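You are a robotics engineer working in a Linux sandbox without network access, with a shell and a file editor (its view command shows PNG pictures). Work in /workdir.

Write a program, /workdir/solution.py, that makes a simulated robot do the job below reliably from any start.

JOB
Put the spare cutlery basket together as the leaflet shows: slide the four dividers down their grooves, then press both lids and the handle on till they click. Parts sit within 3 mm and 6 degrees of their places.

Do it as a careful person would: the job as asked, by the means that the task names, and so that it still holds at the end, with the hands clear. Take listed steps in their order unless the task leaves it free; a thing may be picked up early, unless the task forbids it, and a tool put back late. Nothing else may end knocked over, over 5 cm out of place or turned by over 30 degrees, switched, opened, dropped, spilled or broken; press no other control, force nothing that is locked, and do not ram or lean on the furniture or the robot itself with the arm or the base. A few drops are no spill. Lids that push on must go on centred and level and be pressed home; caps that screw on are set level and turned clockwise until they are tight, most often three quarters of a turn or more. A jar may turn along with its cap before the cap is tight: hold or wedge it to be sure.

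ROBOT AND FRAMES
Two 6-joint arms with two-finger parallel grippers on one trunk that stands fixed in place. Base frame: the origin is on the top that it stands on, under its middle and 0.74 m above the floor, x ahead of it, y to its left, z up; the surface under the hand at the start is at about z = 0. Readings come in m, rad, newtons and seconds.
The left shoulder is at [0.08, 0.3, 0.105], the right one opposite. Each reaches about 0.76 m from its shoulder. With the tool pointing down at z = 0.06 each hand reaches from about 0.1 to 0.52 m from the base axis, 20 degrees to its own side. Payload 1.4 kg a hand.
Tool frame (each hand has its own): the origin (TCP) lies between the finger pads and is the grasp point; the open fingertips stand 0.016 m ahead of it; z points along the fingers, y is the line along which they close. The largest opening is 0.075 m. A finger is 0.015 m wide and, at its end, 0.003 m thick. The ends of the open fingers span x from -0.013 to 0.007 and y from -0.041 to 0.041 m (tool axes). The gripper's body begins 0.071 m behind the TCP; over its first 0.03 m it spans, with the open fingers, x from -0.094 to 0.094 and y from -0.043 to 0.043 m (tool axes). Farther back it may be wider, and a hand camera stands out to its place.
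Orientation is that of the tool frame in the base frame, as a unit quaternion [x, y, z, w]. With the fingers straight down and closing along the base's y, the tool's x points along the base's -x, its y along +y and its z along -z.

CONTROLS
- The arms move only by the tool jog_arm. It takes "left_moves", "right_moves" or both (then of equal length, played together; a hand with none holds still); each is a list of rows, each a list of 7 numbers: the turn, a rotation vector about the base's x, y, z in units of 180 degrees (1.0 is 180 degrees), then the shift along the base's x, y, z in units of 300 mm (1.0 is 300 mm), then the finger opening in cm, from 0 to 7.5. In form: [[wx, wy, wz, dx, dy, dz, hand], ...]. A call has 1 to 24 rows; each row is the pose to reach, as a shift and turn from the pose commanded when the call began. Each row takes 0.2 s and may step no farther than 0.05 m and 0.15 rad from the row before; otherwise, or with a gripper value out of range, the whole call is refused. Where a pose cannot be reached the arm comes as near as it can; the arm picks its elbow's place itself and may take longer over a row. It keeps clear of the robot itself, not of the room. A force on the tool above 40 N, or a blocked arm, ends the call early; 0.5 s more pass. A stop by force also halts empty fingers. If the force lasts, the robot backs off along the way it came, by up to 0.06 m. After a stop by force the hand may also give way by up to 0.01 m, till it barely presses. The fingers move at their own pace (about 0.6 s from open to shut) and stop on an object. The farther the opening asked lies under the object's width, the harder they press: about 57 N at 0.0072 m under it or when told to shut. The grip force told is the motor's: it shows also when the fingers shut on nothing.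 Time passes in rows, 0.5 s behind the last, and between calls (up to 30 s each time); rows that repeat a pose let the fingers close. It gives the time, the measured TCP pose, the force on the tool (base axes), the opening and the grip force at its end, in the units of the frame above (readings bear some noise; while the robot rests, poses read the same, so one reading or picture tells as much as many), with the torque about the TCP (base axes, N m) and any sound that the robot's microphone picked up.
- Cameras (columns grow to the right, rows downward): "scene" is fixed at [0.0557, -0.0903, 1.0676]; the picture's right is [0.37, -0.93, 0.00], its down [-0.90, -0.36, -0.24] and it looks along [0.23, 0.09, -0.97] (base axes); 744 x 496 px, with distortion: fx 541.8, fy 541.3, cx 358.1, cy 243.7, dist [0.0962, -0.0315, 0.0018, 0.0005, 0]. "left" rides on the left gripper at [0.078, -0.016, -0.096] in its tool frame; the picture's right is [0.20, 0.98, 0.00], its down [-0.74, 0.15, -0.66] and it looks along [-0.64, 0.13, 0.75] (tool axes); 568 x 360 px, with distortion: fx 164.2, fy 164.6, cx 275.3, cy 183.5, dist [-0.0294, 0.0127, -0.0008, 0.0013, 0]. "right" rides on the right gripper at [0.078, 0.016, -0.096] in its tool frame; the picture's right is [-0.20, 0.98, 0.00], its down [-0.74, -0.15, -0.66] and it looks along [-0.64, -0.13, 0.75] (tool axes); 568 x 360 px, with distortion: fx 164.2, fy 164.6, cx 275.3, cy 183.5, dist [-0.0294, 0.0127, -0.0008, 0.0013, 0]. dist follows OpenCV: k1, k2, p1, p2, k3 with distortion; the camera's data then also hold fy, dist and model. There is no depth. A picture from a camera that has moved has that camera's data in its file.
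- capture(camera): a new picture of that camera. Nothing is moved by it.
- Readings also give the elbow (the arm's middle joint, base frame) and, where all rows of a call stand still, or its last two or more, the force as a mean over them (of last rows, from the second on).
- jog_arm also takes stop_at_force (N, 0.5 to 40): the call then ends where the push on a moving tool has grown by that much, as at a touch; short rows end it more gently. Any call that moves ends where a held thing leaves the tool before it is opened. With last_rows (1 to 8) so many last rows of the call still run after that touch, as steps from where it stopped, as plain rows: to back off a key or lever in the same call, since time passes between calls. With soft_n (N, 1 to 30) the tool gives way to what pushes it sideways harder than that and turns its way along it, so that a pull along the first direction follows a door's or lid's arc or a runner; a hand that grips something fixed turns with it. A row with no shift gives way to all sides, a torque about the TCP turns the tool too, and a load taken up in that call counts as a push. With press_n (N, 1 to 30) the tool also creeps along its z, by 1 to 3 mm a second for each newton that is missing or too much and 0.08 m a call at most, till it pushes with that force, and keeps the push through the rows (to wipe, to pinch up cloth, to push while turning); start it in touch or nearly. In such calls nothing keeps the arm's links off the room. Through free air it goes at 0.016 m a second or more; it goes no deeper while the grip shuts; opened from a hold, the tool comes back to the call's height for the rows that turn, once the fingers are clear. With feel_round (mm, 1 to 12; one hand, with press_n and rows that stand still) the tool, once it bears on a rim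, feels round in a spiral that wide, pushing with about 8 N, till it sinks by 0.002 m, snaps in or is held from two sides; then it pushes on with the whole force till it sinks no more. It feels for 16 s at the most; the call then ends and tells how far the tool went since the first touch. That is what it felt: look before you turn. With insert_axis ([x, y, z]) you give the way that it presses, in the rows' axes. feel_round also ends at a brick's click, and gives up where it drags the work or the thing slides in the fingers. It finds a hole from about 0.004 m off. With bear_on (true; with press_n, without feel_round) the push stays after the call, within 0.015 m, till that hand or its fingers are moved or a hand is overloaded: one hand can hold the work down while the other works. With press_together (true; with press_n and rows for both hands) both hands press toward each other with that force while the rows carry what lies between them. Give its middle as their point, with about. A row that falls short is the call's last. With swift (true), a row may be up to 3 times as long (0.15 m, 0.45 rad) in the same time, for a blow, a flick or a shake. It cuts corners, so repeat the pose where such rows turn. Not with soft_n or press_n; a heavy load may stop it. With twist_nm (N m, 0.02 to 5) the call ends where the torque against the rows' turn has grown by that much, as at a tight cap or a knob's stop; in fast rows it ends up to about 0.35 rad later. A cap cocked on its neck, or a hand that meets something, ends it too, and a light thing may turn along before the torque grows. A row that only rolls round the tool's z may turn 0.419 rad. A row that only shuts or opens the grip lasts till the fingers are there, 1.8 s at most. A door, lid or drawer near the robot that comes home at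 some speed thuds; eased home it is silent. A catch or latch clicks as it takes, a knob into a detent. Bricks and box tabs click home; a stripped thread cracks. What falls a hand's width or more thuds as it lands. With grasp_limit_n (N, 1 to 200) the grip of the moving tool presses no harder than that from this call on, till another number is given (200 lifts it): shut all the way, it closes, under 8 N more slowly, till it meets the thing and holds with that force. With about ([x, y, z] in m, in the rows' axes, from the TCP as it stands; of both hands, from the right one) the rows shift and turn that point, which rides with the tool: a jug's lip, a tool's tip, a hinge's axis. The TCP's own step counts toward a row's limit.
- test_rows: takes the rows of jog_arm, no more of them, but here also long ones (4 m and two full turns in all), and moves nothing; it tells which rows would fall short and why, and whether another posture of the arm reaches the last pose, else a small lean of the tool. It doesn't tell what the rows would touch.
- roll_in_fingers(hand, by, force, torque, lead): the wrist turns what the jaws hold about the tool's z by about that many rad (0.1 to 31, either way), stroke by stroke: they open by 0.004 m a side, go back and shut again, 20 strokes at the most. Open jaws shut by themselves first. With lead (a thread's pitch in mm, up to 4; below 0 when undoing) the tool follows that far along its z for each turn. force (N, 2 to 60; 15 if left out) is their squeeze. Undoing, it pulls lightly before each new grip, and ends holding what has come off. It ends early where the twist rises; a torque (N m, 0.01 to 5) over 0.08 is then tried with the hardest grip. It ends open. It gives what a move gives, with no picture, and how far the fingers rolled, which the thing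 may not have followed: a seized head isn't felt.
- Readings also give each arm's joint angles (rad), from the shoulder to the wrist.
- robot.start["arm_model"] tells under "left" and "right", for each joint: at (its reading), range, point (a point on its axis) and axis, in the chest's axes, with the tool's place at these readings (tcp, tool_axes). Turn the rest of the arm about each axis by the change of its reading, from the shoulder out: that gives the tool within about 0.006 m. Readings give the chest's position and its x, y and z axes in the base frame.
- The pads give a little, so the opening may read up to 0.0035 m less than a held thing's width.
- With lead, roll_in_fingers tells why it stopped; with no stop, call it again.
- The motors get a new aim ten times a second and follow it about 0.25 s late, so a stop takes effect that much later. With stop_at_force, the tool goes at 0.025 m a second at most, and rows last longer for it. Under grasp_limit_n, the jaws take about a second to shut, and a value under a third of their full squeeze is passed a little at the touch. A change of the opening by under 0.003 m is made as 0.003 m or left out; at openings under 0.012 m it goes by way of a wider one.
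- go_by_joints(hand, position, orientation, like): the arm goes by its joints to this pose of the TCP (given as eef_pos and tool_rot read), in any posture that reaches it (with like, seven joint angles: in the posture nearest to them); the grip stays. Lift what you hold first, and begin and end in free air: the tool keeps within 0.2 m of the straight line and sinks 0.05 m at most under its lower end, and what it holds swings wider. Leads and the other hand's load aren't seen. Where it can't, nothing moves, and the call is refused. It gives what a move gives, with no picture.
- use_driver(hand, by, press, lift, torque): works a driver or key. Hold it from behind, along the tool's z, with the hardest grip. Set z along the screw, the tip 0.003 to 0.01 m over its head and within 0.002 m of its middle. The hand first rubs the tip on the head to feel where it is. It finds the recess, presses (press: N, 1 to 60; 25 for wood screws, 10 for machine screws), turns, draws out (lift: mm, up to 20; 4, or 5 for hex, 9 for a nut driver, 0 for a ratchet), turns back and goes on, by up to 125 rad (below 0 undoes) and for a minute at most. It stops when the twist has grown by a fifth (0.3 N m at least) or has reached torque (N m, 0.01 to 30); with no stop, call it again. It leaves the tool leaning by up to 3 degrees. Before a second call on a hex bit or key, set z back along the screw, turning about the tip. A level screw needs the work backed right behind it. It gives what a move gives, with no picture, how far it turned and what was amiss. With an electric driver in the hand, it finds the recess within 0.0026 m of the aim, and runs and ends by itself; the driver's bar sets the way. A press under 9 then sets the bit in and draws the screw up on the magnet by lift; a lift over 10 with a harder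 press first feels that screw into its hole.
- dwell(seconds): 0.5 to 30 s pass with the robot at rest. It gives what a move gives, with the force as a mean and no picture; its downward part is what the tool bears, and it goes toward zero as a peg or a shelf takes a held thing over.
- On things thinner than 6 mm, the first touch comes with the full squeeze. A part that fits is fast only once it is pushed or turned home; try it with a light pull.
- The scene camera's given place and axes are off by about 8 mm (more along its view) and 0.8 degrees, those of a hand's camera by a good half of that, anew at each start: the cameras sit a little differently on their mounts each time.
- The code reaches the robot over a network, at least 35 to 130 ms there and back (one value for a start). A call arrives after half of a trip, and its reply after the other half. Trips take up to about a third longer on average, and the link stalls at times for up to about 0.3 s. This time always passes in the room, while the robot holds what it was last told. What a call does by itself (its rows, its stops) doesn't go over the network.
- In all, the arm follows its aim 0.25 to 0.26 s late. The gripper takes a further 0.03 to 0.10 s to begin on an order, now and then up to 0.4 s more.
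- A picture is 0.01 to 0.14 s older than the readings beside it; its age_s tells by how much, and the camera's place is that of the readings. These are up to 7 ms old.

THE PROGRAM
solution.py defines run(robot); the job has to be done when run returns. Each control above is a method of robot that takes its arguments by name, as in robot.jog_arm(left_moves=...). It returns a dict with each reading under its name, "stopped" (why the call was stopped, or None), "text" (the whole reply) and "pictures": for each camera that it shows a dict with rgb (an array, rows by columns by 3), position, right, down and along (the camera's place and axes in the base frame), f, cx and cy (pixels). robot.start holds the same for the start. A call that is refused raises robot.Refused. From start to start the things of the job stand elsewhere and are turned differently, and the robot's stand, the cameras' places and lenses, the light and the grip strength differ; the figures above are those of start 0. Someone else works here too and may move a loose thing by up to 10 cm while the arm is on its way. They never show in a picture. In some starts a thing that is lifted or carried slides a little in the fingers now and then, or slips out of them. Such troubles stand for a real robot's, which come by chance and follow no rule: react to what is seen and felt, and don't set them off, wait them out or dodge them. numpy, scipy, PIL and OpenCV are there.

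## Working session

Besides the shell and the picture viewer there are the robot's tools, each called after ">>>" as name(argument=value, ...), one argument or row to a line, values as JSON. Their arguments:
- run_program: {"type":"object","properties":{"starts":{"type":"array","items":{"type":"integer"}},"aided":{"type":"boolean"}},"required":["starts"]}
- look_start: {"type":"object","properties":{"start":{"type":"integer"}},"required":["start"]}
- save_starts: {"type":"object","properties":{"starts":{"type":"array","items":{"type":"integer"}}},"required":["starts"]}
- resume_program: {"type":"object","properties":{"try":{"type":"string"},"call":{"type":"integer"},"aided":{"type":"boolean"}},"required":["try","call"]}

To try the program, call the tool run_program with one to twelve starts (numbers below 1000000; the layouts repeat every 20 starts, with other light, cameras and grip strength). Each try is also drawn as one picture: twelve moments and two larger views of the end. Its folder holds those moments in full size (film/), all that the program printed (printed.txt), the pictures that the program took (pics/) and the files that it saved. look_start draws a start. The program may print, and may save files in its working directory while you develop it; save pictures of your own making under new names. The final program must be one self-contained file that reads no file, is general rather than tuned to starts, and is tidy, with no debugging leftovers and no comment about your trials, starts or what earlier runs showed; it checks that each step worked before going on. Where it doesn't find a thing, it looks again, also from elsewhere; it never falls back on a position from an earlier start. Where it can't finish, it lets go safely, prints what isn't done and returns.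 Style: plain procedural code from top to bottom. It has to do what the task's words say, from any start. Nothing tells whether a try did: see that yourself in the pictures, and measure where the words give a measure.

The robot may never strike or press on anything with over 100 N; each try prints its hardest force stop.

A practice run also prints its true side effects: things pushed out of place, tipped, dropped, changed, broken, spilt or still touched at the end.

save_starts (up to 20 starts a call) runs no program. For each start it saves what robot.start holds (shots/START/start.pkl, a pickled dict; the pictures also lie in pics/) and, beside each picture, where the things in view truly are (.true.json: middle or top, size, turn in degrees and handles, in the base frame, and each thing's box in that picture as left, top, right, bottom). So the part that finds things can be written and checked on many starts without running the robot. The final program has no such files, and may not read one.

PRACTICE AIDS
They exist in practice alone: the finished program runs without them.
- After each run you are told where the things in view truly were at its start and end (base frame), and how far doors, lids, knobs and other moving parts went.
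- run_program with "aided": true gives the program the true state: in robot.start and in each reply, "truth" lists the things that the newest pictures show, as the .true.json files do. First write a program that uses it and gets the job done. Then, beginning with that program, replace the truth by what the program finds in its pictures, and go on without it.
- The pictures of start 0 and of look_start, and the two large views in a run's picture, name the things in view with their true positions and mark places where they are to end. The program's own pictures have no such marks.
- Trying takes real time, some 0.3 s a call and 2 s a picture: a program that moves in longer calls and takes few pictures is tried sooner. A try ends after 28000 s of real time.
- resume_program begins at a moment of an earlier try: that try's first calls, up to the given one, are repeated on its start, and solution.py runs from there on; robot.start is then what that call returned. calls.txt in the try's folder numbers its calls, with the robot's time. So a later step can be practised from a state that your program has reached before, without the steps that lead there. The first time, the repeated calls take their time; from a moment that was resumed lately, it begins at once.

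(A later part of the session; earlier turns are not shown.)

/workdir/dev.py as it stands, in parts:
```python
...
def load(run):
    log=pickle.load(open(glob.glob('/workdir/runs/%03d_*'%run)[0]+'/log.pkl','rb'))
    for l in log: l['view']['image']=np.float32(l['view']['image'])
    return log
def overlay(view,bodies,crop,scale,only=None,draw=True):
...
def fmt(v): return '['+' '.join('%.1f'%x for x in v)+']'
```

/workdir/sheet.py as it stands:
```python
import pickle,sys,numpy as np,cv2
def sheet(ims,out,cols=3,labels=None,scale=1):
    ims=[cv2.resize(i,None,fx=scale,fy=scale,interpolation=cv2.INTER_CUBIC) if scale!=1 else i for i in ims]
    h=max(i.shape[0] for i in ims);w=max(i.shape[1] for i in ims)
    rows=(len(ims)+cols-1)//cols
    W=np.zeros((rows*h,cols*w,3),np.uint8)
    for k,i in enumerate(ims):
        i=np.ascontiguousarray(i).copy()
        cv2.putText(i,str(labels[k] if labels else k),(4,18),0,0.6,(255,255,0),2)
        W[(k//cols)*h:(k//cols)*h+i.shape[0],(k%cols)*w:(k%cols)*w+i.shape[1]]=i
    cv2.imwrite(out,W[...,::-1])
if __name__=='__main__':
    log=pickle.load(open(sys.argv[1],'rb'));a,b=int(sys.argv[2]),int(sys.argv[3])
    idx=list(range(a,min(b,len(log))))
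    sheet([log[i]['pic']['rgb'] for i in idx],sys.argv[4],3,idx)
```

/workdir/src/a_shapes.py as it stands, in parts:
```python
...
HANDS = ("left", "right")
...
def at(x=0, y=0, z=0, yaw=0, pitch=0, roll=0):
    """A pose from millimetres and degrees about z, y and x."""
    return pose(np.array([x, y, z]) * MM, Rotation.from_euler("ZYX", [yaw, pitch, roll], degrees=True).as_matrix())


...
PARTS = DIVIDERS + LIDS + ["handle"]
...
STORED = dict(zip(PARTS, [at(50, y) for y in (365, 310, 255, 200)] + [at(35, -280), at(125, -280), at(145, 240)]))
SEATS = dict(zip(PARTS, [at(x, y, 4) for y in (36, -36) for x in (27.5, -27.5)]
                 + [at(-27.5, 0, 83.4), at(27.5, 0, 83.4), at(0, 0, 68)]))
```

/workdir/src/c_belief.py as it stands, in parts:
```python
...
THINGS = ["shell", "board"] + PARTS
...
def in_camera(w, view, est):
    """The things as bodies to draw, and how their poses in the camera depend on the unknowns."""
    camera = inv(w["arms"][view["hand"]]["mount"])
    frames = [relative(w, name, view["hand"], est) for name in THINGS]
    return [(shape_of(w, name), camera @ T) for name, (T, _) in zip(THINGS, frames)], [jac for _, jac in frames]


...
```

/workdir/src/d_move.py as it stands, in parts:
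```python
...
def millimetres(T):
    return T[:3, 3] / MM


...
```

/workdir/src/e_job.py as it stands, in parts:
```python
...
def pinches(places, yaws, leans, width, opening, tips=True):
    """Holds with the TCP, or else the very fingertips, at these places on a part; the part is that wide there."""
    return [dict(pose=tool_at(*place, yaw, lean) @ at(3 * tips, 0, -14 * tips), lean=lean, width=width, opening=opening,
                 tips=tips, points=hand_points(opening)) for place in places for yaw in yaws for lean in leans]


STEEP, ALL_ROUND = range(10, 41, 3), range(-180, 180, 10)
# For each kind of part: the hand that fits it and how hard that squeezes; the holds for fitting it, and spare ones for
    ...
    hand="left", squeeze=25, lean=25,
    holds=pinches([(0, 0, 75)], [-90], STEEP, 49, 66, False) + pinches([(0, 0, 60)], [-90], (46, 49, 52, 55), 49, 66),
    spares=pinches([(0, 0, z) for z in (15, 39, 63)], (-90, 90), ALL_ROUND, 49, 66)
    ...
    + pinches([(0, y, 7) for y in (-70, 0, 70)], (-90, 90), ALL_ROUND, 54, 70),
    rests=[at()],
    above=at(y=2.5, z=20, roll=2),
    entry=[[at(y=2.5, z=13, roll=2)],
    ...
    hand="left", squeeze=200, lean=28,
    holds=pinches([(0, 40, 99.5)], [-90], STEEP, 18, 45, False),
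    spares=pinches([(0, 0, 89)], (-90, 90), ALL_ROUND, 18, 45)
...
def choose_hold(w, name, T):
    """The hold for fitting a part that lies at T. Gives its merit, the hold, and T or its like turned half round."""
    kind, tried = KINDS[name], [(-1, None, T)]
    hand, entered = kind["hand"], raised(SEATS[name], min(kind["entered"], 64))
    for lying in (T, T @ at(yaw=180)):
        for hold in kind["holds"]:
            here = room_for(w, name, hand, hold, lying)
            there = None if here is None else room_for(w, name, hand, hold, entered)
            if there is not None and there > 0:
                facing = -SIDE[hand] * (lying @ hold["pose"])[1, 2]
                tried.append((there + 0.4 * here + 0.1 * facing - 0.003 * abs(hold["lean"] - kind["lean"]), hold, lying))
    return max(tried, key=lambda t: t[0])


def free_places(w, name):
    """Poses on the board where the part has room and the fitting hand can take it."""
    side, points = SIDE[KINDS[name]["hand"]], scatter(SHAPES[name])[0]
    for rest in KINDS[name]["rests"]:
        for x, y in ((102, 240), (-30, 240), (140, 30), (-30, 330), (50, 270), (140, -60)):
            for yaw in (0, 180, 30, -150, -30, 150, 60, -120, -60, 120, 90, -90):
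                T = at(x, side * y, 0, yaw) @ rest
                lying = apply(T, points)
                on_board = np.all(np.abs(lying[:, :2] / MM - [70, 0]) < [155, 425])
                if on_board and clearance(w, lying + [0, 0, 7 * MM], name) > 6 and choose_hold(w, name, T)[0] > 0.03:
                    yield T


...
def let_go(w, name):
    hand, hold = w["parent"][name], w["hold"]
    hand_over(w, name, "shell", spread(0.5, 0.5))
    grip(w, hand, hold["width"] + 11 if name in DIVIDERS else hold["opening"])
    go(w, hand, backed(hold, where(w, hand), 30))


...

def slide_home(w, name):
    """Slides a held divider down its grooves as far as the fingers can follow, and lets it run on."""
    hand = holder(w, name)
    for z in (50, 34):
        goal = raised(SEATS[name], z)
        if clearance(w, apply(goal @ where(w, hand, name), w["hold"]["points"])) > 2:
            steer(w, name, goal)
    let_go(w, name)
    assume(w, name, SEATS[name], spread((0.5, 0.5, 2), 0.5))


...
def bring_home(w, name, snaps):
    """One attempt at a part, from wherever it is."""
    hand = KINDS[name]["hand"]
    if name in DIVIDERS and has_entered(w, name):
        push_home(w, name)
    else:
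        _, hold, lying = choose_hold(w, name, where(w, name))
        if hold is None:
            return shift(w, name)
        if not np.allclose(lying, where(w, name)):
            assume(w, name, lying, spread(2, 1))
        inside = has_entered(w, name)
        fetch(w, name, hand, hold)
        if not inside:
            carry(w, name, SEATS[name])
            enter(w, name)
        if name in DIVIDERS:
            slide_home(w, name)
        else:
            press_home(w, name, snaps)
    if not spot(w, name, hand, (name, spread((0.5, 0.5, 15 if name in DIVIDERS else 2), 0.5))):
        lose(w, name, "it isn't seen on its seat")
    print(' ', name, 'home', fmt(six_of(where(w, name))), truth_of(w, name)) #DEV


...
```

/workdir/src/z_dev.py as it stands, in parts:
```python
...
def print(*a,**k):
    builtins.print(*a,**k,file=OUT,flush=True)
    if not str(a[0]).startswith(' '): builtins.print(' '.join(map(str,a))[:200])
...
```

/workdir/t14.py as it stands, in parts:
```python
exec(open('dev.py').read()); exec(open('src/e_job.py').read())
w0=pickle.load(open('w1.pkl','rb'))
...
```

>>> run_program(
  starts=[120,121,123,125,127,128,129,134],
  aided=true,
)

```text
start 120: the program ran to its end; ended at 661 s after 248 calls; force stops 0; side effects: none; picture: runs/020_start120/film.png
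truly, at the start (base frame, m): basket divider middle [0.343, 0.135, 0.061], turned -90.0 degrees; basket divider middle [0.343, 0.19, 0.061], turned -90.0 degrees; basket divider middle [0.343, 0.245, 0.061], turned -90.0 degrees; basket divider middle [0.343, 0.3, 0.061], turned -90.0 degrees; grid lid middle [0.328, -0.345, 0.035], turned -90.0 degrees; grid lid middle [0.418, -0.345, 0.035], turned -90.0 degrees; bow handle middle [0.438, 0.175, 0.073], turned -90.0 degrees; basket shell middle [0.293, -0.065, 0.067], turned -90.0 degrees; basket kit board middle [0.363, -0.065, 0.022], turned -90.0 degrees; basket leaflet middle [0.644, -0.056, 0.133], turned -88.0 degrees
truly, at the end (base frame, m): basket divider middle [0.343, 0.135, 0.061], turned -90.0 degrees; basket divider middle [0.343, 0.19, 0.061], turned -90.0 degrees; basket divider middle [0.343, 0.245, 0.061], turned -90.0 degrees; basket divider middle [0.343, 0.3, 0.061], turned -90.0 degrees; grid lid middle [0.266, -0.064, 0.118], turned 90.0 degrees; grid lid middle [0.418, -0.345, 0.035], turned -90.0 degrees; bow handle middle [0.438, 0.175, 0.073], turned -90.0 degrees; basket shell middle [0.293, -0.064, 0.067], turned -90.0 degrees; basket kit board middle [0.363, -0.065, 0.022], turned -90.0 degrees
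MOVED lid 1 [-33.7 -324.7 172.1]
UNSEEN lid 1 0.10166006136031615
FOUND lid 1 true[-1.1 -1.0 -0.7] yaw 172 tilt 0
TAKEN true[-0.2 0.5 -0.5] yaw 172 tilt 0
MOVED lid 1 [-10.7 -315.9 -23.1]
UNSEEN lid 1 0.1796121365403191
FOUND lid 1 true[-0.5 -0.7 -0.5] yaw 156 tilt 0
TAKEN true[0.0 -0.3 -0.4] yaw 156 tilt 0
MOVED lid 1 [-31.7 -222.9 -7.7]
UNSEEN lid 1 0.08225043637522751
FOUND lid 1 true[-0.3 -0.8 -0.3] yaw 172 tilt 0
TAKEN true[-0.6 -0.6 -0.6] yaw 173 tilt 0
MOVED lid 1 [33.0 -235.4 -7.1]
UNSEEN lid 1 0.39972435933581724
FOUND lid 1 true[-0.6 -1.6 -0.2] yaw 173 tilt 0
TAKEN true[0.2 -0.9 -0.3] yaw 173 tilt 0
MOVED lid 1 [-29.7 -333.8 -24.7]
UNSEEN lid 1 0.11429166467504874
lid 1: it isn't where it was
FOUND lid 1 true[-0.3 -1.9 -0.4] yaw 155 tilt 0
RESULT True
real 1609 cpu 395

start 121: the program ran to its end; ended at 668 s after 257 calls; force stops 0; side effects: none; picture: runs/020_start121/film.png
truly, at the start (base frame, m): basket divider middle [0.343, 0.135, 0.061], turned -90.0 degrees; basket divider middle [0.343, 0.19, 0.061], turned -90.0 degrees; basket divider middle [0.343, 0.245, 0.061], turned -90.0 degrees; basket divider middle [0.343, 0.3, 0.061], turned -90.0 degrees; grid lid middle [0.328, -0.345, 0.035], turned -90.0 degrees; grid lid middle [0.418, -0.345, 0.035], turned -90.0 degrees; bow handle middle [0.438, 0.175, 0.073], turned -90.0 degrees; basket shell middle [0.293, -0.065, 0.067], turned -90.0 degrees; basket kit board middle [0.363, -0.065, 0.022], turned -90.0 degrees; basket leaflet middle [0.648, -0.091, 0.133], turned -89.0 degrees
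truly, at the end (base frame, m): basket divider middle [0.343, 0.135, 0.061], turned -90.0 degrees; basket divider middle [0.343, 0.19, 0.061], turned -90.0 degrees; basket divider middle [0.343, 0.245, 0.061], turned -90.0 degrees; basket divider middle [0.343, 0.3, 0.061], turned -90.0 degrees; grid lid middle [0.328, -0.345, 0.035], turned -90.0 degrees; grid lid middle [0.321, -0.065, 0.118], turned -90.0 degrees; bow handle middle [0.438, 0.175, 0.073], turned -90.0 degrees; basket shell middle [0.293, -0.065, 0.067], turned -90.0 degrees; basket kit board middle [0.363, -0.065, 0.022], turned -90.0 degrees
MOVED lid 2 [122.6 -324.9 -161.3]
UNSEEN lid 2 0.277916342061339
FOUND lid 2 true[0.5 -0.0 0.1] yaw 199 tilt 0
TAKEN true[0.0 0.1 -0.5] yaw 198 tilt 0
MOVED lid 2 [152.1 -241.1 179.6]
UNSEEN lid 2 0.23268549900880378
FOUND lid 2 true[0.5 0.0 -0.0] yaw 179 tilt 0
TAKEN true[0.7 -0.5 -0.0] yaw 179 tilt 1
MOVED lid 2 [125.4 -192.7 0.2]
UNSEEN lid 2 0.37332328208681553
FOUND lid 2 true[0.7 0.6 -0.0] yaw 180 tilt 0
TAKEN true[0.1 0.4 -0.3] yaw 180 tilt 0
MOVED lid 2 [158.5 -228.6 -155.0]
UNSEEN lid 2 0.1378366934205257
FOUND lid 2 true[0.2 -0.1 0.2] yaw 25 tilt 0
TAKEN true[0.5 -0.5 -0.9] yaw 25 tilt 0
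MOVED lid 2 [165.0 -279.7 179.9]
UNSEEN lid 2 0.19429814873756204
lid 2: it isn't where it was
FOUND lid 2 true[1.0 0.6 -0.0] yaw 0 tilt 0
RESULT True
real 1490 cpu 364

start 123: the program ran to its end; ended at 660 s after 250 calls; force stops 0; side effects: none; picture: runs/020_start123/film.png
truly, at the start (base frame, m): basket divider middle [0.293, 0.235, 0.061], turned -90.0 degrees; basket divider middle [0.293, 0.29, 0.061], turned -90.0 degrees; basket divider middle [0.293, 0.345, 0.061], turned -90.0 degrees; basket divider middle [0.293, 0.4, 0.061], turned -90.0 degrees; grid lid middle [0.278, -0.245, 0.035], turned -90.0 degrees; grid lid middle [0.368, -0.245, 0.035], turned -90.0 degrees; bow handle middle [0.388, 0.275, 0.073], turned -90.0 degrees; basket shell middle [0.243, 0.035, 0.067], turned -90.0 degrees; basket kit board middle [0.313, 0.035, 0.022], turned -90.0 degrees; basket leaflet middle [0.6, 0.038, 0.133], turned -90.0 degrees
truly, at the end (base frame, m): basket divider middle [0.293, 0.235, 0.061], turned -90.0 degrees; basket divider middle [0.293, 0.29, 0.061], turned -90.0 degrees; basket divider middle [0.293, 0.345, 0.061], turned -90.0 degrees; basket divider middle [0.293, 0.4, 0.061], turned -90.0 degrees; grid lid middle [0.215, 0.035, 0.118], turned -90.0 degrees; grid lid middle [0.368, -0.245, 0.035], turned -90.0 degrees; bow handle middle [0.388, 0.275, 0.073], turned -90.0 degrees; basket shell middle [0.243, 0.035, 0.067], turned -90.0 degrees; basket kit board middle [0.313, 0.035, 0.022], turned -90.0 degrees
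MOVED lid 1 [-8.4 -281.5 -7.9]
UNSEEN lid 1 0.12509690972758805
FOUND lid 1 true[0.2 -0.4 -0.0] yaw -8 tilt 0
TAKEN true[-0.2 0.0 -0.5] yaw -8 tilt 0
MOVED lid 1 [-11.4 -239.7 -13.9]
UNSEEN lid 1 0.0984543005174335
FOUND lid 1 true[-0.0 0.0 -0.2] yaw -14 tilt 0
TAKEN true[-0.0 0.3 -0.4] yaw -14 tilt 0
MOVED lid 1 [-6.8 -254.5 -0.2]
UNSEEN lid 1 0.07110464045001746
FOUND lid 1 true[0.0 -0.5 -0.4] yaw 0 tilt 0
TAKEN true[-0.6 -0.1 -0.4] yaw 0 tilt 0
MOVED lid 1 [9.8 -320.8 -146.2]
UNSEEN lid 1 0.18403218373093702
FOUND lid 1 true[-0.4 -1.0 0.1] yaw 214 tilt 0
TAKEN true[0.4 -0.2 -0.3] yaw 214 tilt 0
MOVED lid 1 [13.7 -233.1 26.5]
UNSEEN lid 1 0.13263573223667072
lid 1: it isn't where it was
FOUND lid 1 true[-0.3 -0.4 0.4] yaw 26 tilt 0
RESULT True
real 1615 cpu 403

start 125: the program ran to its end; ended at 704 s after 257 calls; force stops 0; side effects: none; picture: runs/020_start125/film.png
truly, at the start (base frame, m): basket divider middle [0.343, 0.235, 0.061], turned -90.0 degrees; basket divider middle [0.343, 0.29, 0.061], turned -90.0 degrees; basket divider middle [0.343, 0.345, 0.061], turned -90.0 degrees; basket divider middle [0.343, 0.4, 0.061], turned -90.0 degrees; grid lid middle [0.328, -0.245, 0.035], turned -90.0 degrees; grid lid middle [0.418, -0.245, 0.035], turned -90.0 degrees; bow handle middle [0.445, 0.275, 0.073], turned -90.0 degrees; basket shell middle [0.293, 0.035, 0.067], turned -90.0 degrees; basket kit board middle [0.363, 0.035, 0.022], turned -90.0 degrees; basket leaflet middle [0.641, 0.019, 0.133], turned -90.0 degrees
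truly, at the end (base frame, m): basket divider middle [0.343, 0.235, 0.061], turned -90.0 degrees; basket divider middle [0.343, 0.29, 0.061], turned -90.0 degrees; basket divider middle [0.343, 0.345, 0.061], turned -90.0 degrees; basket divider middle [0.343, 0.4, 0.061], turned -90.0 degrees; grid lid middle [0.328, -0.245, 0.035], turned -90.0 degrees; grid lid middle [0.32, 0.035, 0.118], turned -90.0 degrees; bow handle middle [0.445, 0.275, 0.073], turned -90.0 degrees; basket shell middle [0.292, 0.035, 0.067], turned -90.0 degrees; basket kit board middle [0.363, 0.035, 0.022], turned -90.0 degrees
MOVED lid 2 [176.8 -201.4 0.9]
UNSEEN lid 2 0.1813958838759144
FOUND lid 2 true[1.4 0.9 -1.7] yaw 2 tilt 0
TAKEN true[0.6 -0.4 -0.1] yaw 2 tilt 0
MOVED lid 2 [140.6 -319.6 -153.9]
UNSEEN lid 2 0.23938058378410684
FOUND lid 2 true[1.0 0.1 0.0] yaw 206 tilt 0
TAKEN true[1.5 -0.2 1.3] yaw 207 tilt 0
MOVED lid 2 [148.7 -315.6 -159.3]
UNSEEN lid 2 0.25583674756699537
FOUND lid 2 true[1.0 0.0 0.0] yaw 21 tilt 0
TAKEN true[2.0 -0.2 1.2] yaw 21 tilt 0
MOVED lid 2 [180.2 -257.0 0.1]
FOUND lid 2 true[1.1 -0.1 0.1] yaw 0 tilt 0
TAKEN true[0.6 -0.3 -0.4] yaw 0 tilt 0
MOVED lid 2 [146.2 -225.6 -0.1]
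UNSEEN lid 2 0.1998995601440984
lid 2: it isn't where it was
FOUND lid 2 true[0.8 -0.1 0.1] yaw 0 tilt 0
RESULT True
real 1612 cpu 390

start 127: the program ran to its end; ended at 683 s after 255 calls; force stops 0; side effects: none; picture: runs/020_start127/film.png
truly, at the start (base frame, m): basket divider middle [0.293, 0.085, 0.061], turned -90.0 degrees; basket divider middle [0.293, 0.14, 0.061], turned -90.0 degrees; basket divider middle [0.293, 0.195, 0.061], turned -90.0 degrees; basket divider middle [0.293, 0.25, 0.061], turned -90.0 degrees; grid lid middle [0.278, -0.395, 0.035], turned -90.0 degrees; grid lid middle [0.368, -0.395, 0.035], turned -90.0 degrees; bow handle middle [0.388, 0.125, 0.073], turned -90.0 degrees; basket leaflet middle [0.595, -0.177, 0.133], turned -88.0 degrees; basket kit board middle [0.313, -0.115, 0.022], turned -90.0 degrees; basket shell middle [0.243, -0.115, 0.067], turned -90.0 degrees
truly, at the end (base frame, m): basket divider middle [0.293, 0.085, 0.061], turned -90.0 degrees; basket divider middle [0.293, 0.14, 0.061], turned -90.0 degrees; basket divider middle [0.293, 0.195, 0.061], turned -90.0 degrees; basket divider middle [0.293, 0.25, 0.061], turned -90.0 degrees; grid lid middle [0.215, -0.115, 0.118], turned 90.0 degrees; grid lid middle [0.368, -0.395, 0.035], turned -90.0 degrees; bow handle middle [0.388, 0.125, 0.073], turned -90.0 degrees; basket shell middle [0.243, -0.115, 0.067], turned -90.0 degrees; basket kit board middle [0.313, -0.115, 0.022], turned -90.0 degrees; basket leaflet middle [0.595, -0.177, 0.133], turned -88.0 degrees
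MOVED lid 1 [8.2 -323.7 158.9]
UNSEEN lid 1 0.2224568655860168
FOUND lid 1 true[-0.5 -1.0 -0.2] yaw 159 tilt 0
TAKEN true[0.5 -0.6 -0.3] yaw 160 tilt 0
MOVED lid 1 [11.5 -213.8 -160.4]
UNSEEN lid 1 0.20305000628205933
FOUND lid 1 true[-0.7 0.1 0.7] yaw 20 tilt 4
TAKEN true[-0.5 1.1 -0.4] yaw 20 tilt 4
MOVED lid 1 [5.1 -320.5 179.8]
UNSEEN lid 1 0.18383837412883022
FOUND lid 1 true[-0.5 -0.2 -0.1] yaw 0 tilt 0
TAKEN true[-0.1 -0.2 -0.1] yaw 0 tilt 0
MOVED lid 1 [51.5 -316.8 180.0]
UNSEEN lid 1 0.273495293085053
FOUND lid 1 true[-0.3 -0.5 -0.1] yaw 0 tilt 0
TAKEN true[0.2 -0.5 -0.3] yaw 0 tilt 1
MOVED lid 1 [-45.8 -258.9 -173.1]
UNSEEN lid 1 0.0592190786805602
lid 1: it isn't where it was
FOUND lid 1 true[-0.2 0.2 -0.4] yaw 7 tilt 0
RESULT True
real 1586 cpu 390

start 128: the program ran to its end; ended at 673 s after 248 calls; force stops 0; side effects: none; picture: runs/020_start128/film.png
truly, at the start (base frame, m): basket divider middle [0.343, 0.085, 0.061], turned -90.0 degrees; basket divider middle [0.343, 0.14, 0.061], turned -90.0 degrees; basket divider middle [0.343, 0.195, 0.061], turned -90.0 degrees; basket divider middle [0.343, 0.25, 0.061], turned -90.0 degrees; grid lid middle [0.328, -0.395, 0.035], turned -90.0 degrees; grid lid middle [0.418, -0.395, 0.035], turned -90.0 degrees; bow handle middle [0.438, 0.125, 0.073], turned -90.0 degrees; basket kit board middle [0.363, -0.115, 0.022], turned -90.0 degrees; basket shell middle [0.293, -0.115, 0.067], turned -90.0 degrees; basket leaflet middle [0.638, -0.115, 0.133], turned -90.0 degrees
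truly, at the end (base frame, m): basket divider middle [0.343, 0.085, 0.061], turned -90.0 degrees; basket divider middle [0.343, 0.14, 0.061], turned -90.0 degrees; basket divider middle [0.343, 0.195, 0.061], turned -90.0 degrees; basket divider middle [0.343, 0.25, 0.061], turned -90.0 degrees; grid lid middle [0.328, -0.395, 0.035], turned -90.0 degrees; grid lid middle [0.321, -0.115, 0.118], turned -90.0 degrees; bow handle middle [0.438, 0.125, 0.073], turned -90.0 degrees; basket shell middle [0.293, -0.115, 0.067], turned -90.0 degrees; basket kit board middle [0.363, -0.115, 0.022], turned -90.0 degrees
MOVED lid 2 [150.7 -228.9 -10.9]
UNSEEN lid 2 0.2394614862697232
FOUND lid 2 true[0.9 0.2 0.0] yaw -11 tilt 0
TAKEN true[0.4 -0.2 -0.4] yaw -11 tilt 1
MOVED lid 2 [144.3 -231.0 -8.9]
UNSEEN lid 2 0.17000815385090917
FOUND lid 2 true[1.2 1.1 -0.1] yaw -12 tilt 0
TAKEN true[0.5 0.1 0.4] yaw -12 tilt 0
MOVED lid 2 [196.0 -244.4 179.9]
UNSEEN lid 2 0.1885967784444341
FOUND lid 2 true[1.1 0.8 0.0] yaw 180 tilt 0
TAKEN true[0.2 0.2 -0.5] yaw 180 tilt 1
MOVED lid 2 [185.0 -284.1 173.0]
UNSEEN lid 2 0.22928666963219224
FOUND lid 2 true[0.9 0.4 0.0] yaw -7 tilt 0
TAKEN true[0.7 -0.3 -0.3] yaw -7 tilt 0
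MOVED lid 2 [205.2 -262.4 -177.7]
UNSEEN lid 2 0.11219681957692688
lid 2: it isn't where it was
FOUND lid 2 true[2.2 0.9 -1.2] yaw 183 tilt 0
RESULT True
real 1453 cpu 349

start 129: the program ran to its end; ended at 697 s after 270 calls; force stops 0; side effects: none; picture: runs/020_start129/film.png
truly, at the start (base frame, m): basket divider middle [0.293, 0.085, 0.061], turned -90.0 degrees; basket divider middle [0.293, 0.14, 0.061], turned -90.0 degrees; basket divider middle [0.293, 0.195, 0.061], turned -90.0 degrees; basket divider middle [0.293, 0.25, 0.061], turned -90.0 degrees; grid lid middle [0.278, -0.395, 0.035], turned -90.0 degrees; grid lid middle [0.368, -0.395, 0.035], turned -90.0 degrees; bow handle middle [0.388, 0.125, 0.073], turned -90.0 degrees; basket kit board middle [0.313, -0.115, 0.022], turned -90.0 degrees; basket shell middle [0.243, -0.115, 0.067], turned -90.0 degrees; basket leaflet middle [0.595, -0.111, 0.133], turned -90.0 degrees
truly, at the end (base frame, m): basket divider middle [0.293, 0.085, 0.061], turned -90.0 degrees; basket divider middle [0.293, 0.14, 0.061], turned -90.0 degrees; basket divider middle [0.293, 0.195, 0.061], turned -90.0 degrees; basket divider middle [0.293, 0.25, 0.061], turned -90.0 degrees; grid lid middle [0.216, -0.114, 0.118], turned -90.0 degrees; grid lid middle [0.368, -0.395, 0.035], turned -90.0 degrees; bow handle middle [0.388, 0.125, 0.073], turned -90.0 degrees; basket shell middle [0.244, -0.114, 0.067], turned -90.0 degrees; basket kit board middle [0.313, -0.115, 0.022], turned -90.0 degrees
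MOVED lid 1 [38.4 -326.8 178.8]
FOUND lid 1 true[-0.4 -1.0 0.6] yaw 179 tilt 0
TAKEN true[0.5 -0.8 -0.3] yaw 178 tilt 0
MOVED lid 1 [-10.4 -308.2 180.0]
UNSEEN lid 1 0.1312357089162383
FOUND lid 1 true[0.2 -0.4 0.1] yaw 180 tilt 0
TAKEN true[0.6 0.4 -0.3] yaw 180 tilt 0
MOVED lid 1 [-25.2 -247.3 -178.9]
UNSEEN lid 1 0.17352108216220677
FOUND lid 1 true[0.1 -0.1 0.0] yaw 181 tilt 0
TAKEN true[0.4 0.5 -0.0] yaw 181 tilt 0
MOVED lid 1 [35.3 -317.5 179.8]
FOUND lid 1 true[-0.1 -0.4 0.3] yaw 180 tilt 0
TAKEN true[0.2 -0.2 -0.3] yaw 180 tilt 0
MOVED lid 1 [-16.2 -313.9 -178.7]
UNSEEN lid 1 0.16414083273663274
lid 1: it isn't where it was
FOUND lid 1 true[-0.1 -1.3 0.2] yaw 181 tilt 0
RESULT True
real 1571 cpu 375

start 134: the program ran to its end; ended at 753 s after 271 calls; force stops 0; side effects: none; picture: runs/020_start134/film.png
truly, at the start (base frame, m): basket divider middle [0.293, 0.185, 0.061], turned -90.0 degrees; basket divider middle [0.293, 0.24, 0.061], turned -90.0 degrees; basket divider middle [0.293, 0.295, 0.061], turned -90.0 degrees; basket divider middle [0.293, 0.35, 0.061], turned -90.0 degrees; grid lid middle [0.278, -0.295, 0.035], turned -90.0 degrees; grid lid middle [0.368, -0.295, 0.035], turned -90.0 degrees; bow handle middle [0.388, 0.225, 0.073], turned -90.0 degrees; basket kit board middle [0.313, -0.015, 0.022], turned -90.0 degrees; basket shell middle [0.243, -0.015, 0.067], turned -90.0 degrees; basket leaflet middle [0.596, 0.022, 0.133], turned -90.0 degrees
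truly, at the end (base frame, m): basket divider middle [0.293, 0.185, 0.061], turned -90.0 degrees; basket divider middle [0.293, 0.24, 0.061], turned -90.0 degrees; basket divider middle [0.293, 0.295, 0.061], turned -90.0 degrees; basket divider middle [0.293, 0.35, 0.061], turned -90.0 degrees; grid lid middle [0.278, -0.295, 0.035], turned -90.0 degrees; grid lid middle [0.27, -0.015, 0.118], turned 90.0 degrees; bow handle middle [0.388, 0.225, 0.073], turned -90.0 degrees; basket shell middle [0.242, -0.015, 0.067], turned -90.0 degrees; basket kit board middle [0.313, -0.015, 0.022], turned -90.0 degrees
MOVED lid 2 [182.3 -307.4 -180.0]
UNSEEN lid 2 0.2467297320062902
FOUND lid 2 true[0.6 -0.5 0.2] yaw 180 tilt 0
TAKEN true[0.7 -0.7 -0.3] yaw 180 tilt 1
MOVED lid 2 [187.1 -336.7 -10.2]
UNSEEN lid 2 0.23021552037901388
FOUND lid 2 true[1.2 -0.1 0.3] yaw 170 tilt 0
TAKEN true[0.8 -0.1 -0.5] yaw 170 tilt 0
MOVED lid 2 [191.0 -318.4 -180.0]
UNSEEN lid 2 0.22495794582874176
FOUND lid 2 true[0.8 -0.3 0.5] yaw 0 tilt 0
UNSEEN lid 2 0.21693206332948065
FOUND lid 2 true[1.7 -0.5 -1.6] yaw -11 tilt 0
TAKEN true[0.7 -1.0 -0.4] yaw -11 tilt 0
MOVED lid 2 [106.8 -319.1 -178.9]
UNSEEN lid 2 0.20323058450173964
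FOUND lid 2 true[0.0 -0.4 -0.1] yaw 182 tilt 0
TAKEN true[0.8 -0.6 -0.3] yaw 182 tilt 0
MOVED lid 2 [139.2 -246.3 5.0]
UNSEEN lid 2 0.22618959921332032
lid 2: it isn't where it was
FOUND lid 2 true[0.1 -0.5 0.1] yaw 185 tilt 0
RESULT True
real 1646 cpu 431
```

```bash
cd /workdir; grep -B22 "missed it" runs/020_start125/log.txt | grep -v refit | cut -c1-170 | tail -14;  grep -c "missed it" runs/020_start129/log.txt; grep -h CAUGHT runs/01[4689]_*/printed.txt | sed 's/CAUGHT //' | sort | cut -c1-80; grep CAUGHT runs/014_start29/printed.txt runs/016_start102/printed.txt | cut -c6-100
```

```text
  lid 2 hold right [0.0 0.0 30.5 -117.0 117.0 19.6] 19 5
  r #157 t442 [3.1 -308.0 180.4] F [-1.5 -0.9 -1.4] gap 75.0 
  r #158 t445 [124.7 -279.5 136.7] F [-2.5 -0.1 -0.4] gap 29.9 
  r #159 t447 [123.4 -278.7 79.8] F [2.9 -1.3 0.7] gap 29.9 
   tried 0.84 -> 0.80  look 51 r j [1.2 -0.8 -0.9] s:83 b:79 l1:89 l2:71
  r #161 t452 [123.0 -277.9 52.4] F [-2.4 -1.4 -2.6] gap 29.9 
   tried 0.86 -> 0.82  look 52 r j [-0.1 -0.1 -0.8] s:81 b:74 l1:91 l2:76
  r #163 t458 [124.4 -277.2 34.4] F [0.0 0.6 0.8] gap 29.9 
   tried 0.85 -> 0.82  look 53 r j [-0.7 0.1 -0.4] s:82 b:71 l1:91 l2:73
  r #165 t463 [125.3 -276.5 32.3] F [-0.5 0.7 0.2] gap 29.9 
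  r #166 t464 [124.9 -277.0 31.4] F [0.5 0.9 0.3] gap 0.0 
  r #167 t466 [125.0 -276.9 30.9] F [0.0 0.3 1.3] gap 29.9 
  r #168 t467 [124.5 -276.4 58.5] F [0.5 -0.9 -0.5] gap 29.9 
  the fingers missed it
2
divider 1 [[2.5, -0.3, 85.9], [2.5, -0.2, 86.7]]
divider 1 [[2.9, -2.6, 86.3], [2.9, -2.5, 87.0]]
divider 2 [[2.2, -1.4, 86.5], [2.2, -1.4, 87.0]]
divider 3 [[2.6, -1.4, 85.5], [2.6, -1.1, 86.3]]
divider 4 [[3.0, 0.0, 85.7], [3.0, 0.2, 86.1]]
handle [[0.3, -0.9, 23.7], [0.3, -0.9, 22.1]]
handle [[0.3, -1.3, 24.3], [1.1, -1.3, 22.2]]
handle [[1.6, -1.6, 26.7], [1.7, -1.7, 22.0]]
lid 1 [[-0.0, -0.4, 5.6], [-0.3, -0.5, -1.0]]
lid 1 [[-0.0, 0.2, 0.6], [1.7, 0.1, 6.8]]
lid 1 [[-0.1, 0.7, 2.9], [1.5, 0.6, 7.0]]
lid 1 [[0.2, 0.3, 5.6], [-0.0, 0.3, 0.5]]
lid 1 [[0.3, 0.6, 3.1], [1.9, 0.6, 7.2]]
lid 1 [[0.3, 0.8, 3.2], [2.0, 0.8, 7.3]]
lid 1 [[0.4, 0.5, 2.2], [2.8, 0.4, 7.3]]
lid 1 [[0.6, 2.9, 2.0], [1.2, 2.8, 7.0]]
lid 1 [[0.8, 0.8, 0.4], [2.7, 0.7, 7.1]]
lid 1 [[0.8, 0.8, 3.3], [2.0, 0.8, 6.9]]
lid 2 [[0.5, 1.1, 2.0], [2.8, 1.0, 6.7]]
lid 2 [[0.6, 0.4, 0.9], [2.0, 0.3, 6.7]]
lid 2 [[0.6, 1.0, 3.1], [2.1, 1.0, 6.7]]
lid 2 [[0.7, 0.1, 3.9], [1.8, 0.1, 6.7]]
lid 2 [[0.7, 1.1, 2.8], [1.6, 1.0, 6.7]]
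lid 2 [[0.8, 0.8, 2.0], [2.6, 0.8, 6.7]]
lid 2 [[1.0, 0.2, 3.8], [1.6, 0.2, 6.5]]
014_start29/printed.txt:CAUGHT divider 1 [[2.9, -2.6, 86.3], [2.9, -2.5, 87.0]]
014_start29/printed.txt:CAUGHT lid 2 [[0.8, 0.8, 2.0], [2.6, 0.8, 6.7]]
014_start29/printed.txt:CAUGHT lid 2 [[0.6, 0.4, 0.9], [2.0, 0.3, 6.7]]
014_start29/printed.txt:CAUGHT handle [[0.3, -1.3, 24.3], [1.1, -1.3, 22.2]]
014_start29/printed.txt:CAUGHT handle [[0.3, -0.9, 23.7], [0.3, -0.9, 22.1]]
016_start102/printed.txt:CAUGHT lid 1 [[0.8, 0.8, 3.3], [2.0, 0.8, 6.9]]
016_start102/printed.txt:CAUGHT lid 1 [[0.6, 2.9, 2.0], [1.2, 2.8, 7.0]]
016_start102/printed.txt:CAUGHT lid 1 [[-0.1, 0.7, 2.9], [1.5, 0.6, 7.0]]
```

```bash
cd /workdir && grep -A8 "missed it" runs/020_start125/log.txt | grep -v refit | cut -c1-170 | head -4; grep -B14 "missed it" runs/020_start129/log.txt | grep look | cut -c1-150; cat > t15.py <<'EOF'
exec(open('dev.py').read())
log=pickle.load(open('runs/020_start125/log.pkl','rb'))
ims=[]
for i in (50,51,53):
    l=log[i]; v=l['view']; v['image']=np.float32(v['image']); w=l['after']
    b=in_camera(w,v,w['est'])[0]
    ims.append(overlay(v,b,(140,0,420,240),2,only=[THINGS.index('lid 2')],draw=True))
    print([t['centre'] for t in l['truth'] if 'lid' in t['name']])
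cv2.imwrite('v/a.png',cv2.cvtColor(np.hstack(ims[:3]),cv2.COLOR_RGB2BGR))
EOF
python t15.py
```

```text
  the fingers missed it
  r #169 t469 [124.4 -274.6 187.4] F [1.4 0.7 -1.3] gap 29.9 
  r #170 t472 [133.8 -331.6 204.2] F [1.6 0.1 1.1] gap 75.0 
   tried 0.68 0.75 0.56 0.70 -> 0.78  look 54 r j [-2.5 1.2 0.2] s:78 b:63 l1:88
   tried 0.82 -> 0.82  look 13 r j [0.4 -0.1 -0.3] s:83 b:86 l1:77 l2:86
   tried 0.83 -> 0.82  look 14 r j [-0.2 -0.4 0.2] s:86 b:84 l1:77 l2:87
   tried 0.79 -> 0.72  look 54 r j [0.0 0.6 -0.0] s:92 b:66 l1:75 l2:71
   tried 0.76 -> 0.75  look 55 r j [0.7 -0.1 0.3] s:88 b:64 l1:74 l2:77
[[0.328, -0.245, 0.035], [0.471, -0.222, 0.039]]
[[0.328, -0.245, 0.035], [0.418, -0.289, 0.035]]
[[0.328, -0.245, 0.035], [0.418, -0.289, 0.035]]
```

View /workdir/v/a.png

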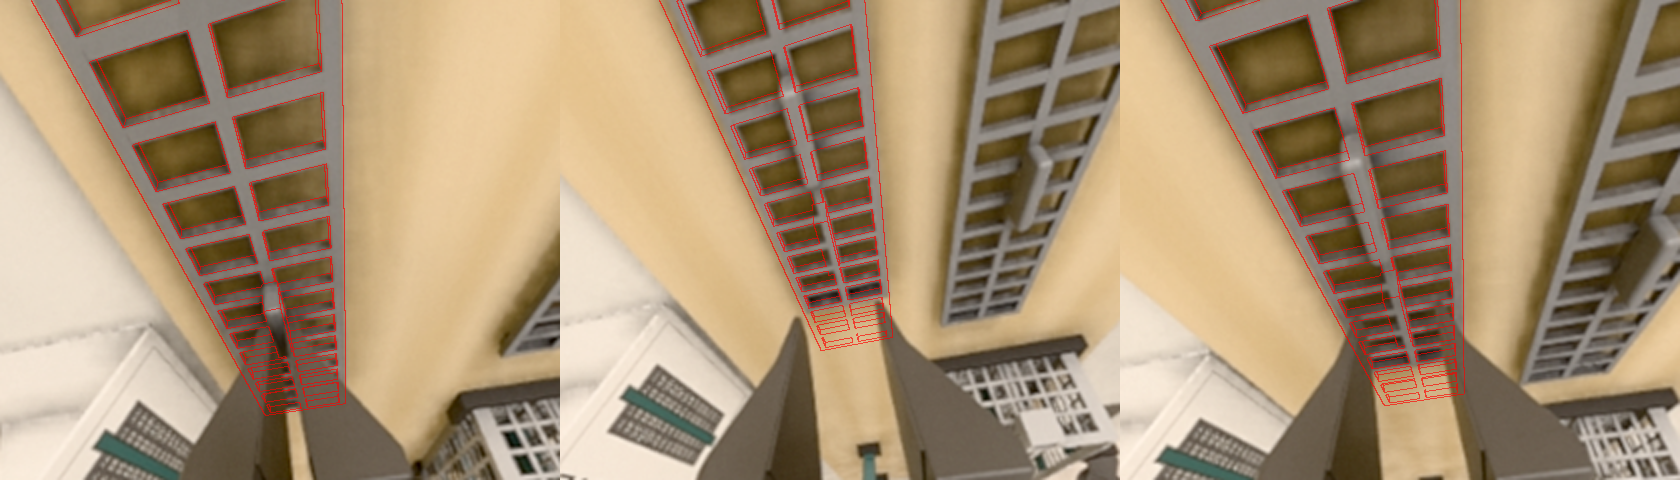

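```bash
cd /workdir && cp -r src src_020 && python - <<'EOF'
def sub(path, old, new):
    s=open(path).read(); assert s.count(old)==1, (path, old, s.count(old)); open(path,'w').write(s.replace(old,new))
J='src/e_job.py'
sub(J,'STEEP, ALL_ROUND = range(10, 41, 3), range(-180, 180, 10)','STEEP, SLANT, ALL_ROUND = range(10, 41, 3), range(46, 56, 3), range(-180, 180, 10)')
sub(J,'pinches([(0, 0, 75)], [-90], STEEP, 49, 66, False) + pinches([(0, 0, 60)], [-90], (46, 49, 52, 55), 49, 66)','pinches([(0, 0, 69)], [-90], STEEP, 49, 66, False) + pinches([(0, 0, 60)], [-90], SLANT, 49, 66)')
sub(J,'holds=pinches([(0, 40, 99.5)], [-90], STEEP, 18, 45, False),','holds=pinches([(0, 40, 93)], [-90], STEEP, 18, 45, False) + pinches([(0, 113.5, 62)], (0, 180), SLANT, 12, 36),')
sub(J,'''    rests=[at()],
    above=at(z=34)''','''    rests=[at(-50, 0, 9.1, pitch=90), at(50, 0, 9.1, pitch=-90)],
    above=at(z=34)''')
sub(J,'for z in (50, 34):','for z in (54, 40):')
sub(J,'''                tried.append((there + 0.4 * here + 0.1 * facing - 0.003 * abs(hold["lean"] - kind["lean"]), hold, lying))
    return max(tried, key=lambda t: t[0])''','''                merit = there + 0.4 * here + 0.1 * facing - 0.003 * abs(hold["lean"] - kind["lean"]) - 0.4 * hold["tips"]
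                tried.append((merit, hold, lying))
    return max(tried, key=lambda t: t[0])[1:]''')
sub(J,'''Gives its merit, the hold, and T or its like turned half round."""''','''Gives the hold, if any, and T or its like turned half round."""''')
sub(J,'choose_hold(w, name, T)[0] > 0.03','choose_hold(w, name, T)[0]')
sub(J,'_, hold, lying = choose_hold','hold, lying = choose_hold')
sub(J,'''            slide_home(w, name)
        else:''','''            slide_home(w, name)
        elif hold["tips"]:
            return let_go(w, name)
        else:''')
sub('src/y_move.py','_, hold, lying = choose_hold','hold, lying = choose_hold')
EOF
cat > t18.py <<'EOF'
exec(open('dev.py').read()); exec(open('src/e_job.py').read())
w0=pickle.load(open('w1.pkl','rb'))
import itertools
name=sys.argv[1]
for sx,sy in((243,-115),(243,35),(293,35),(293,-115)):
    w=copy.deepcopy(w0)
    for h in HANDS: w['est'][h]*=0
    w['est']['shell']=at(sx,sy,22); out=[]; t=time.time()
    w['est'].update(STORED)
    if name=='handle':
        for n in PARTS:
            h,l=choose_hold(w,n,STORED[n]); out.append('%s/%d'%(h and h['lean'],l[0,0])); w['est'][n]=SEATS[n]
        print(sx,sy,*out)
    t=time.time(); P=list(itertools.islice(free_places(w,name),8)); print('  ',name,len(P),'%.0fs'%(time.time()-t),*[fmt(np.r_[millimetres(T)[:2],np.degrees(np.arctan2(T[1,1],T[0,1]) if name=='handle' else np.arctan2(T[1,0],T[0,0])),T[2,0]+T[2,1]]).replace('.0','') for T in P],flush=True)
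EOF
(python t18.py handle > o2.txt 2>&1 & python t18.py 'divider 2' > o3.txt 2>&1; wait); cat o2.txt o3.txt
```

```text
243 -115 25/1 25/1 31/1 28/1 10/1 16/1 28/1
   handle 0 1s
243 35 16/1 25/1 25/1 25/1 16/1 16/1 28/1
   handle 0 1s
293 35 19/1 25/1 25/1 25/1 16/1 19/1 28/1
   handle 0 1s
293 -115 28/1 25/1 37/1 31/1 13/1 16/1 31/1
   handle 0 2s
   divider 2 8 15s [3.8 259.5 -60 1] [3.8 259.5 120 -1] [102 240 60 0] [102 240 -120 0] [102 240 -60 0] [102 240 120 0] [102 240 90 0] [102 240 -90 0]
   divider 2 8 14s [102 240 60 0] [102 240 -120 0] [102 240 -60 0] [102 240 120 0] [102 240 90 0] [102 240 -90 0] [-30 240 0 0] [-30 240 180 0]
   divider 2 8 12s [-30 201 180 1] [-30 291 180 1] [-10.5 296.2 -150 1] [-30 201 0 -1] [-30 291 0 -1] [-10.5 296.2 30 -1] [102 240 60 0] [102 240 -120 0]
   divider 2 8 7s [-30 201 180 1] [3.8 259.5 -60 1] [9 240 -90 1] [-30 291 180 1] [-10.5 363.8 -30 1] [-30 201 0 -1] [3.8 259.5 120 -1] [9 240 90 -1]
```

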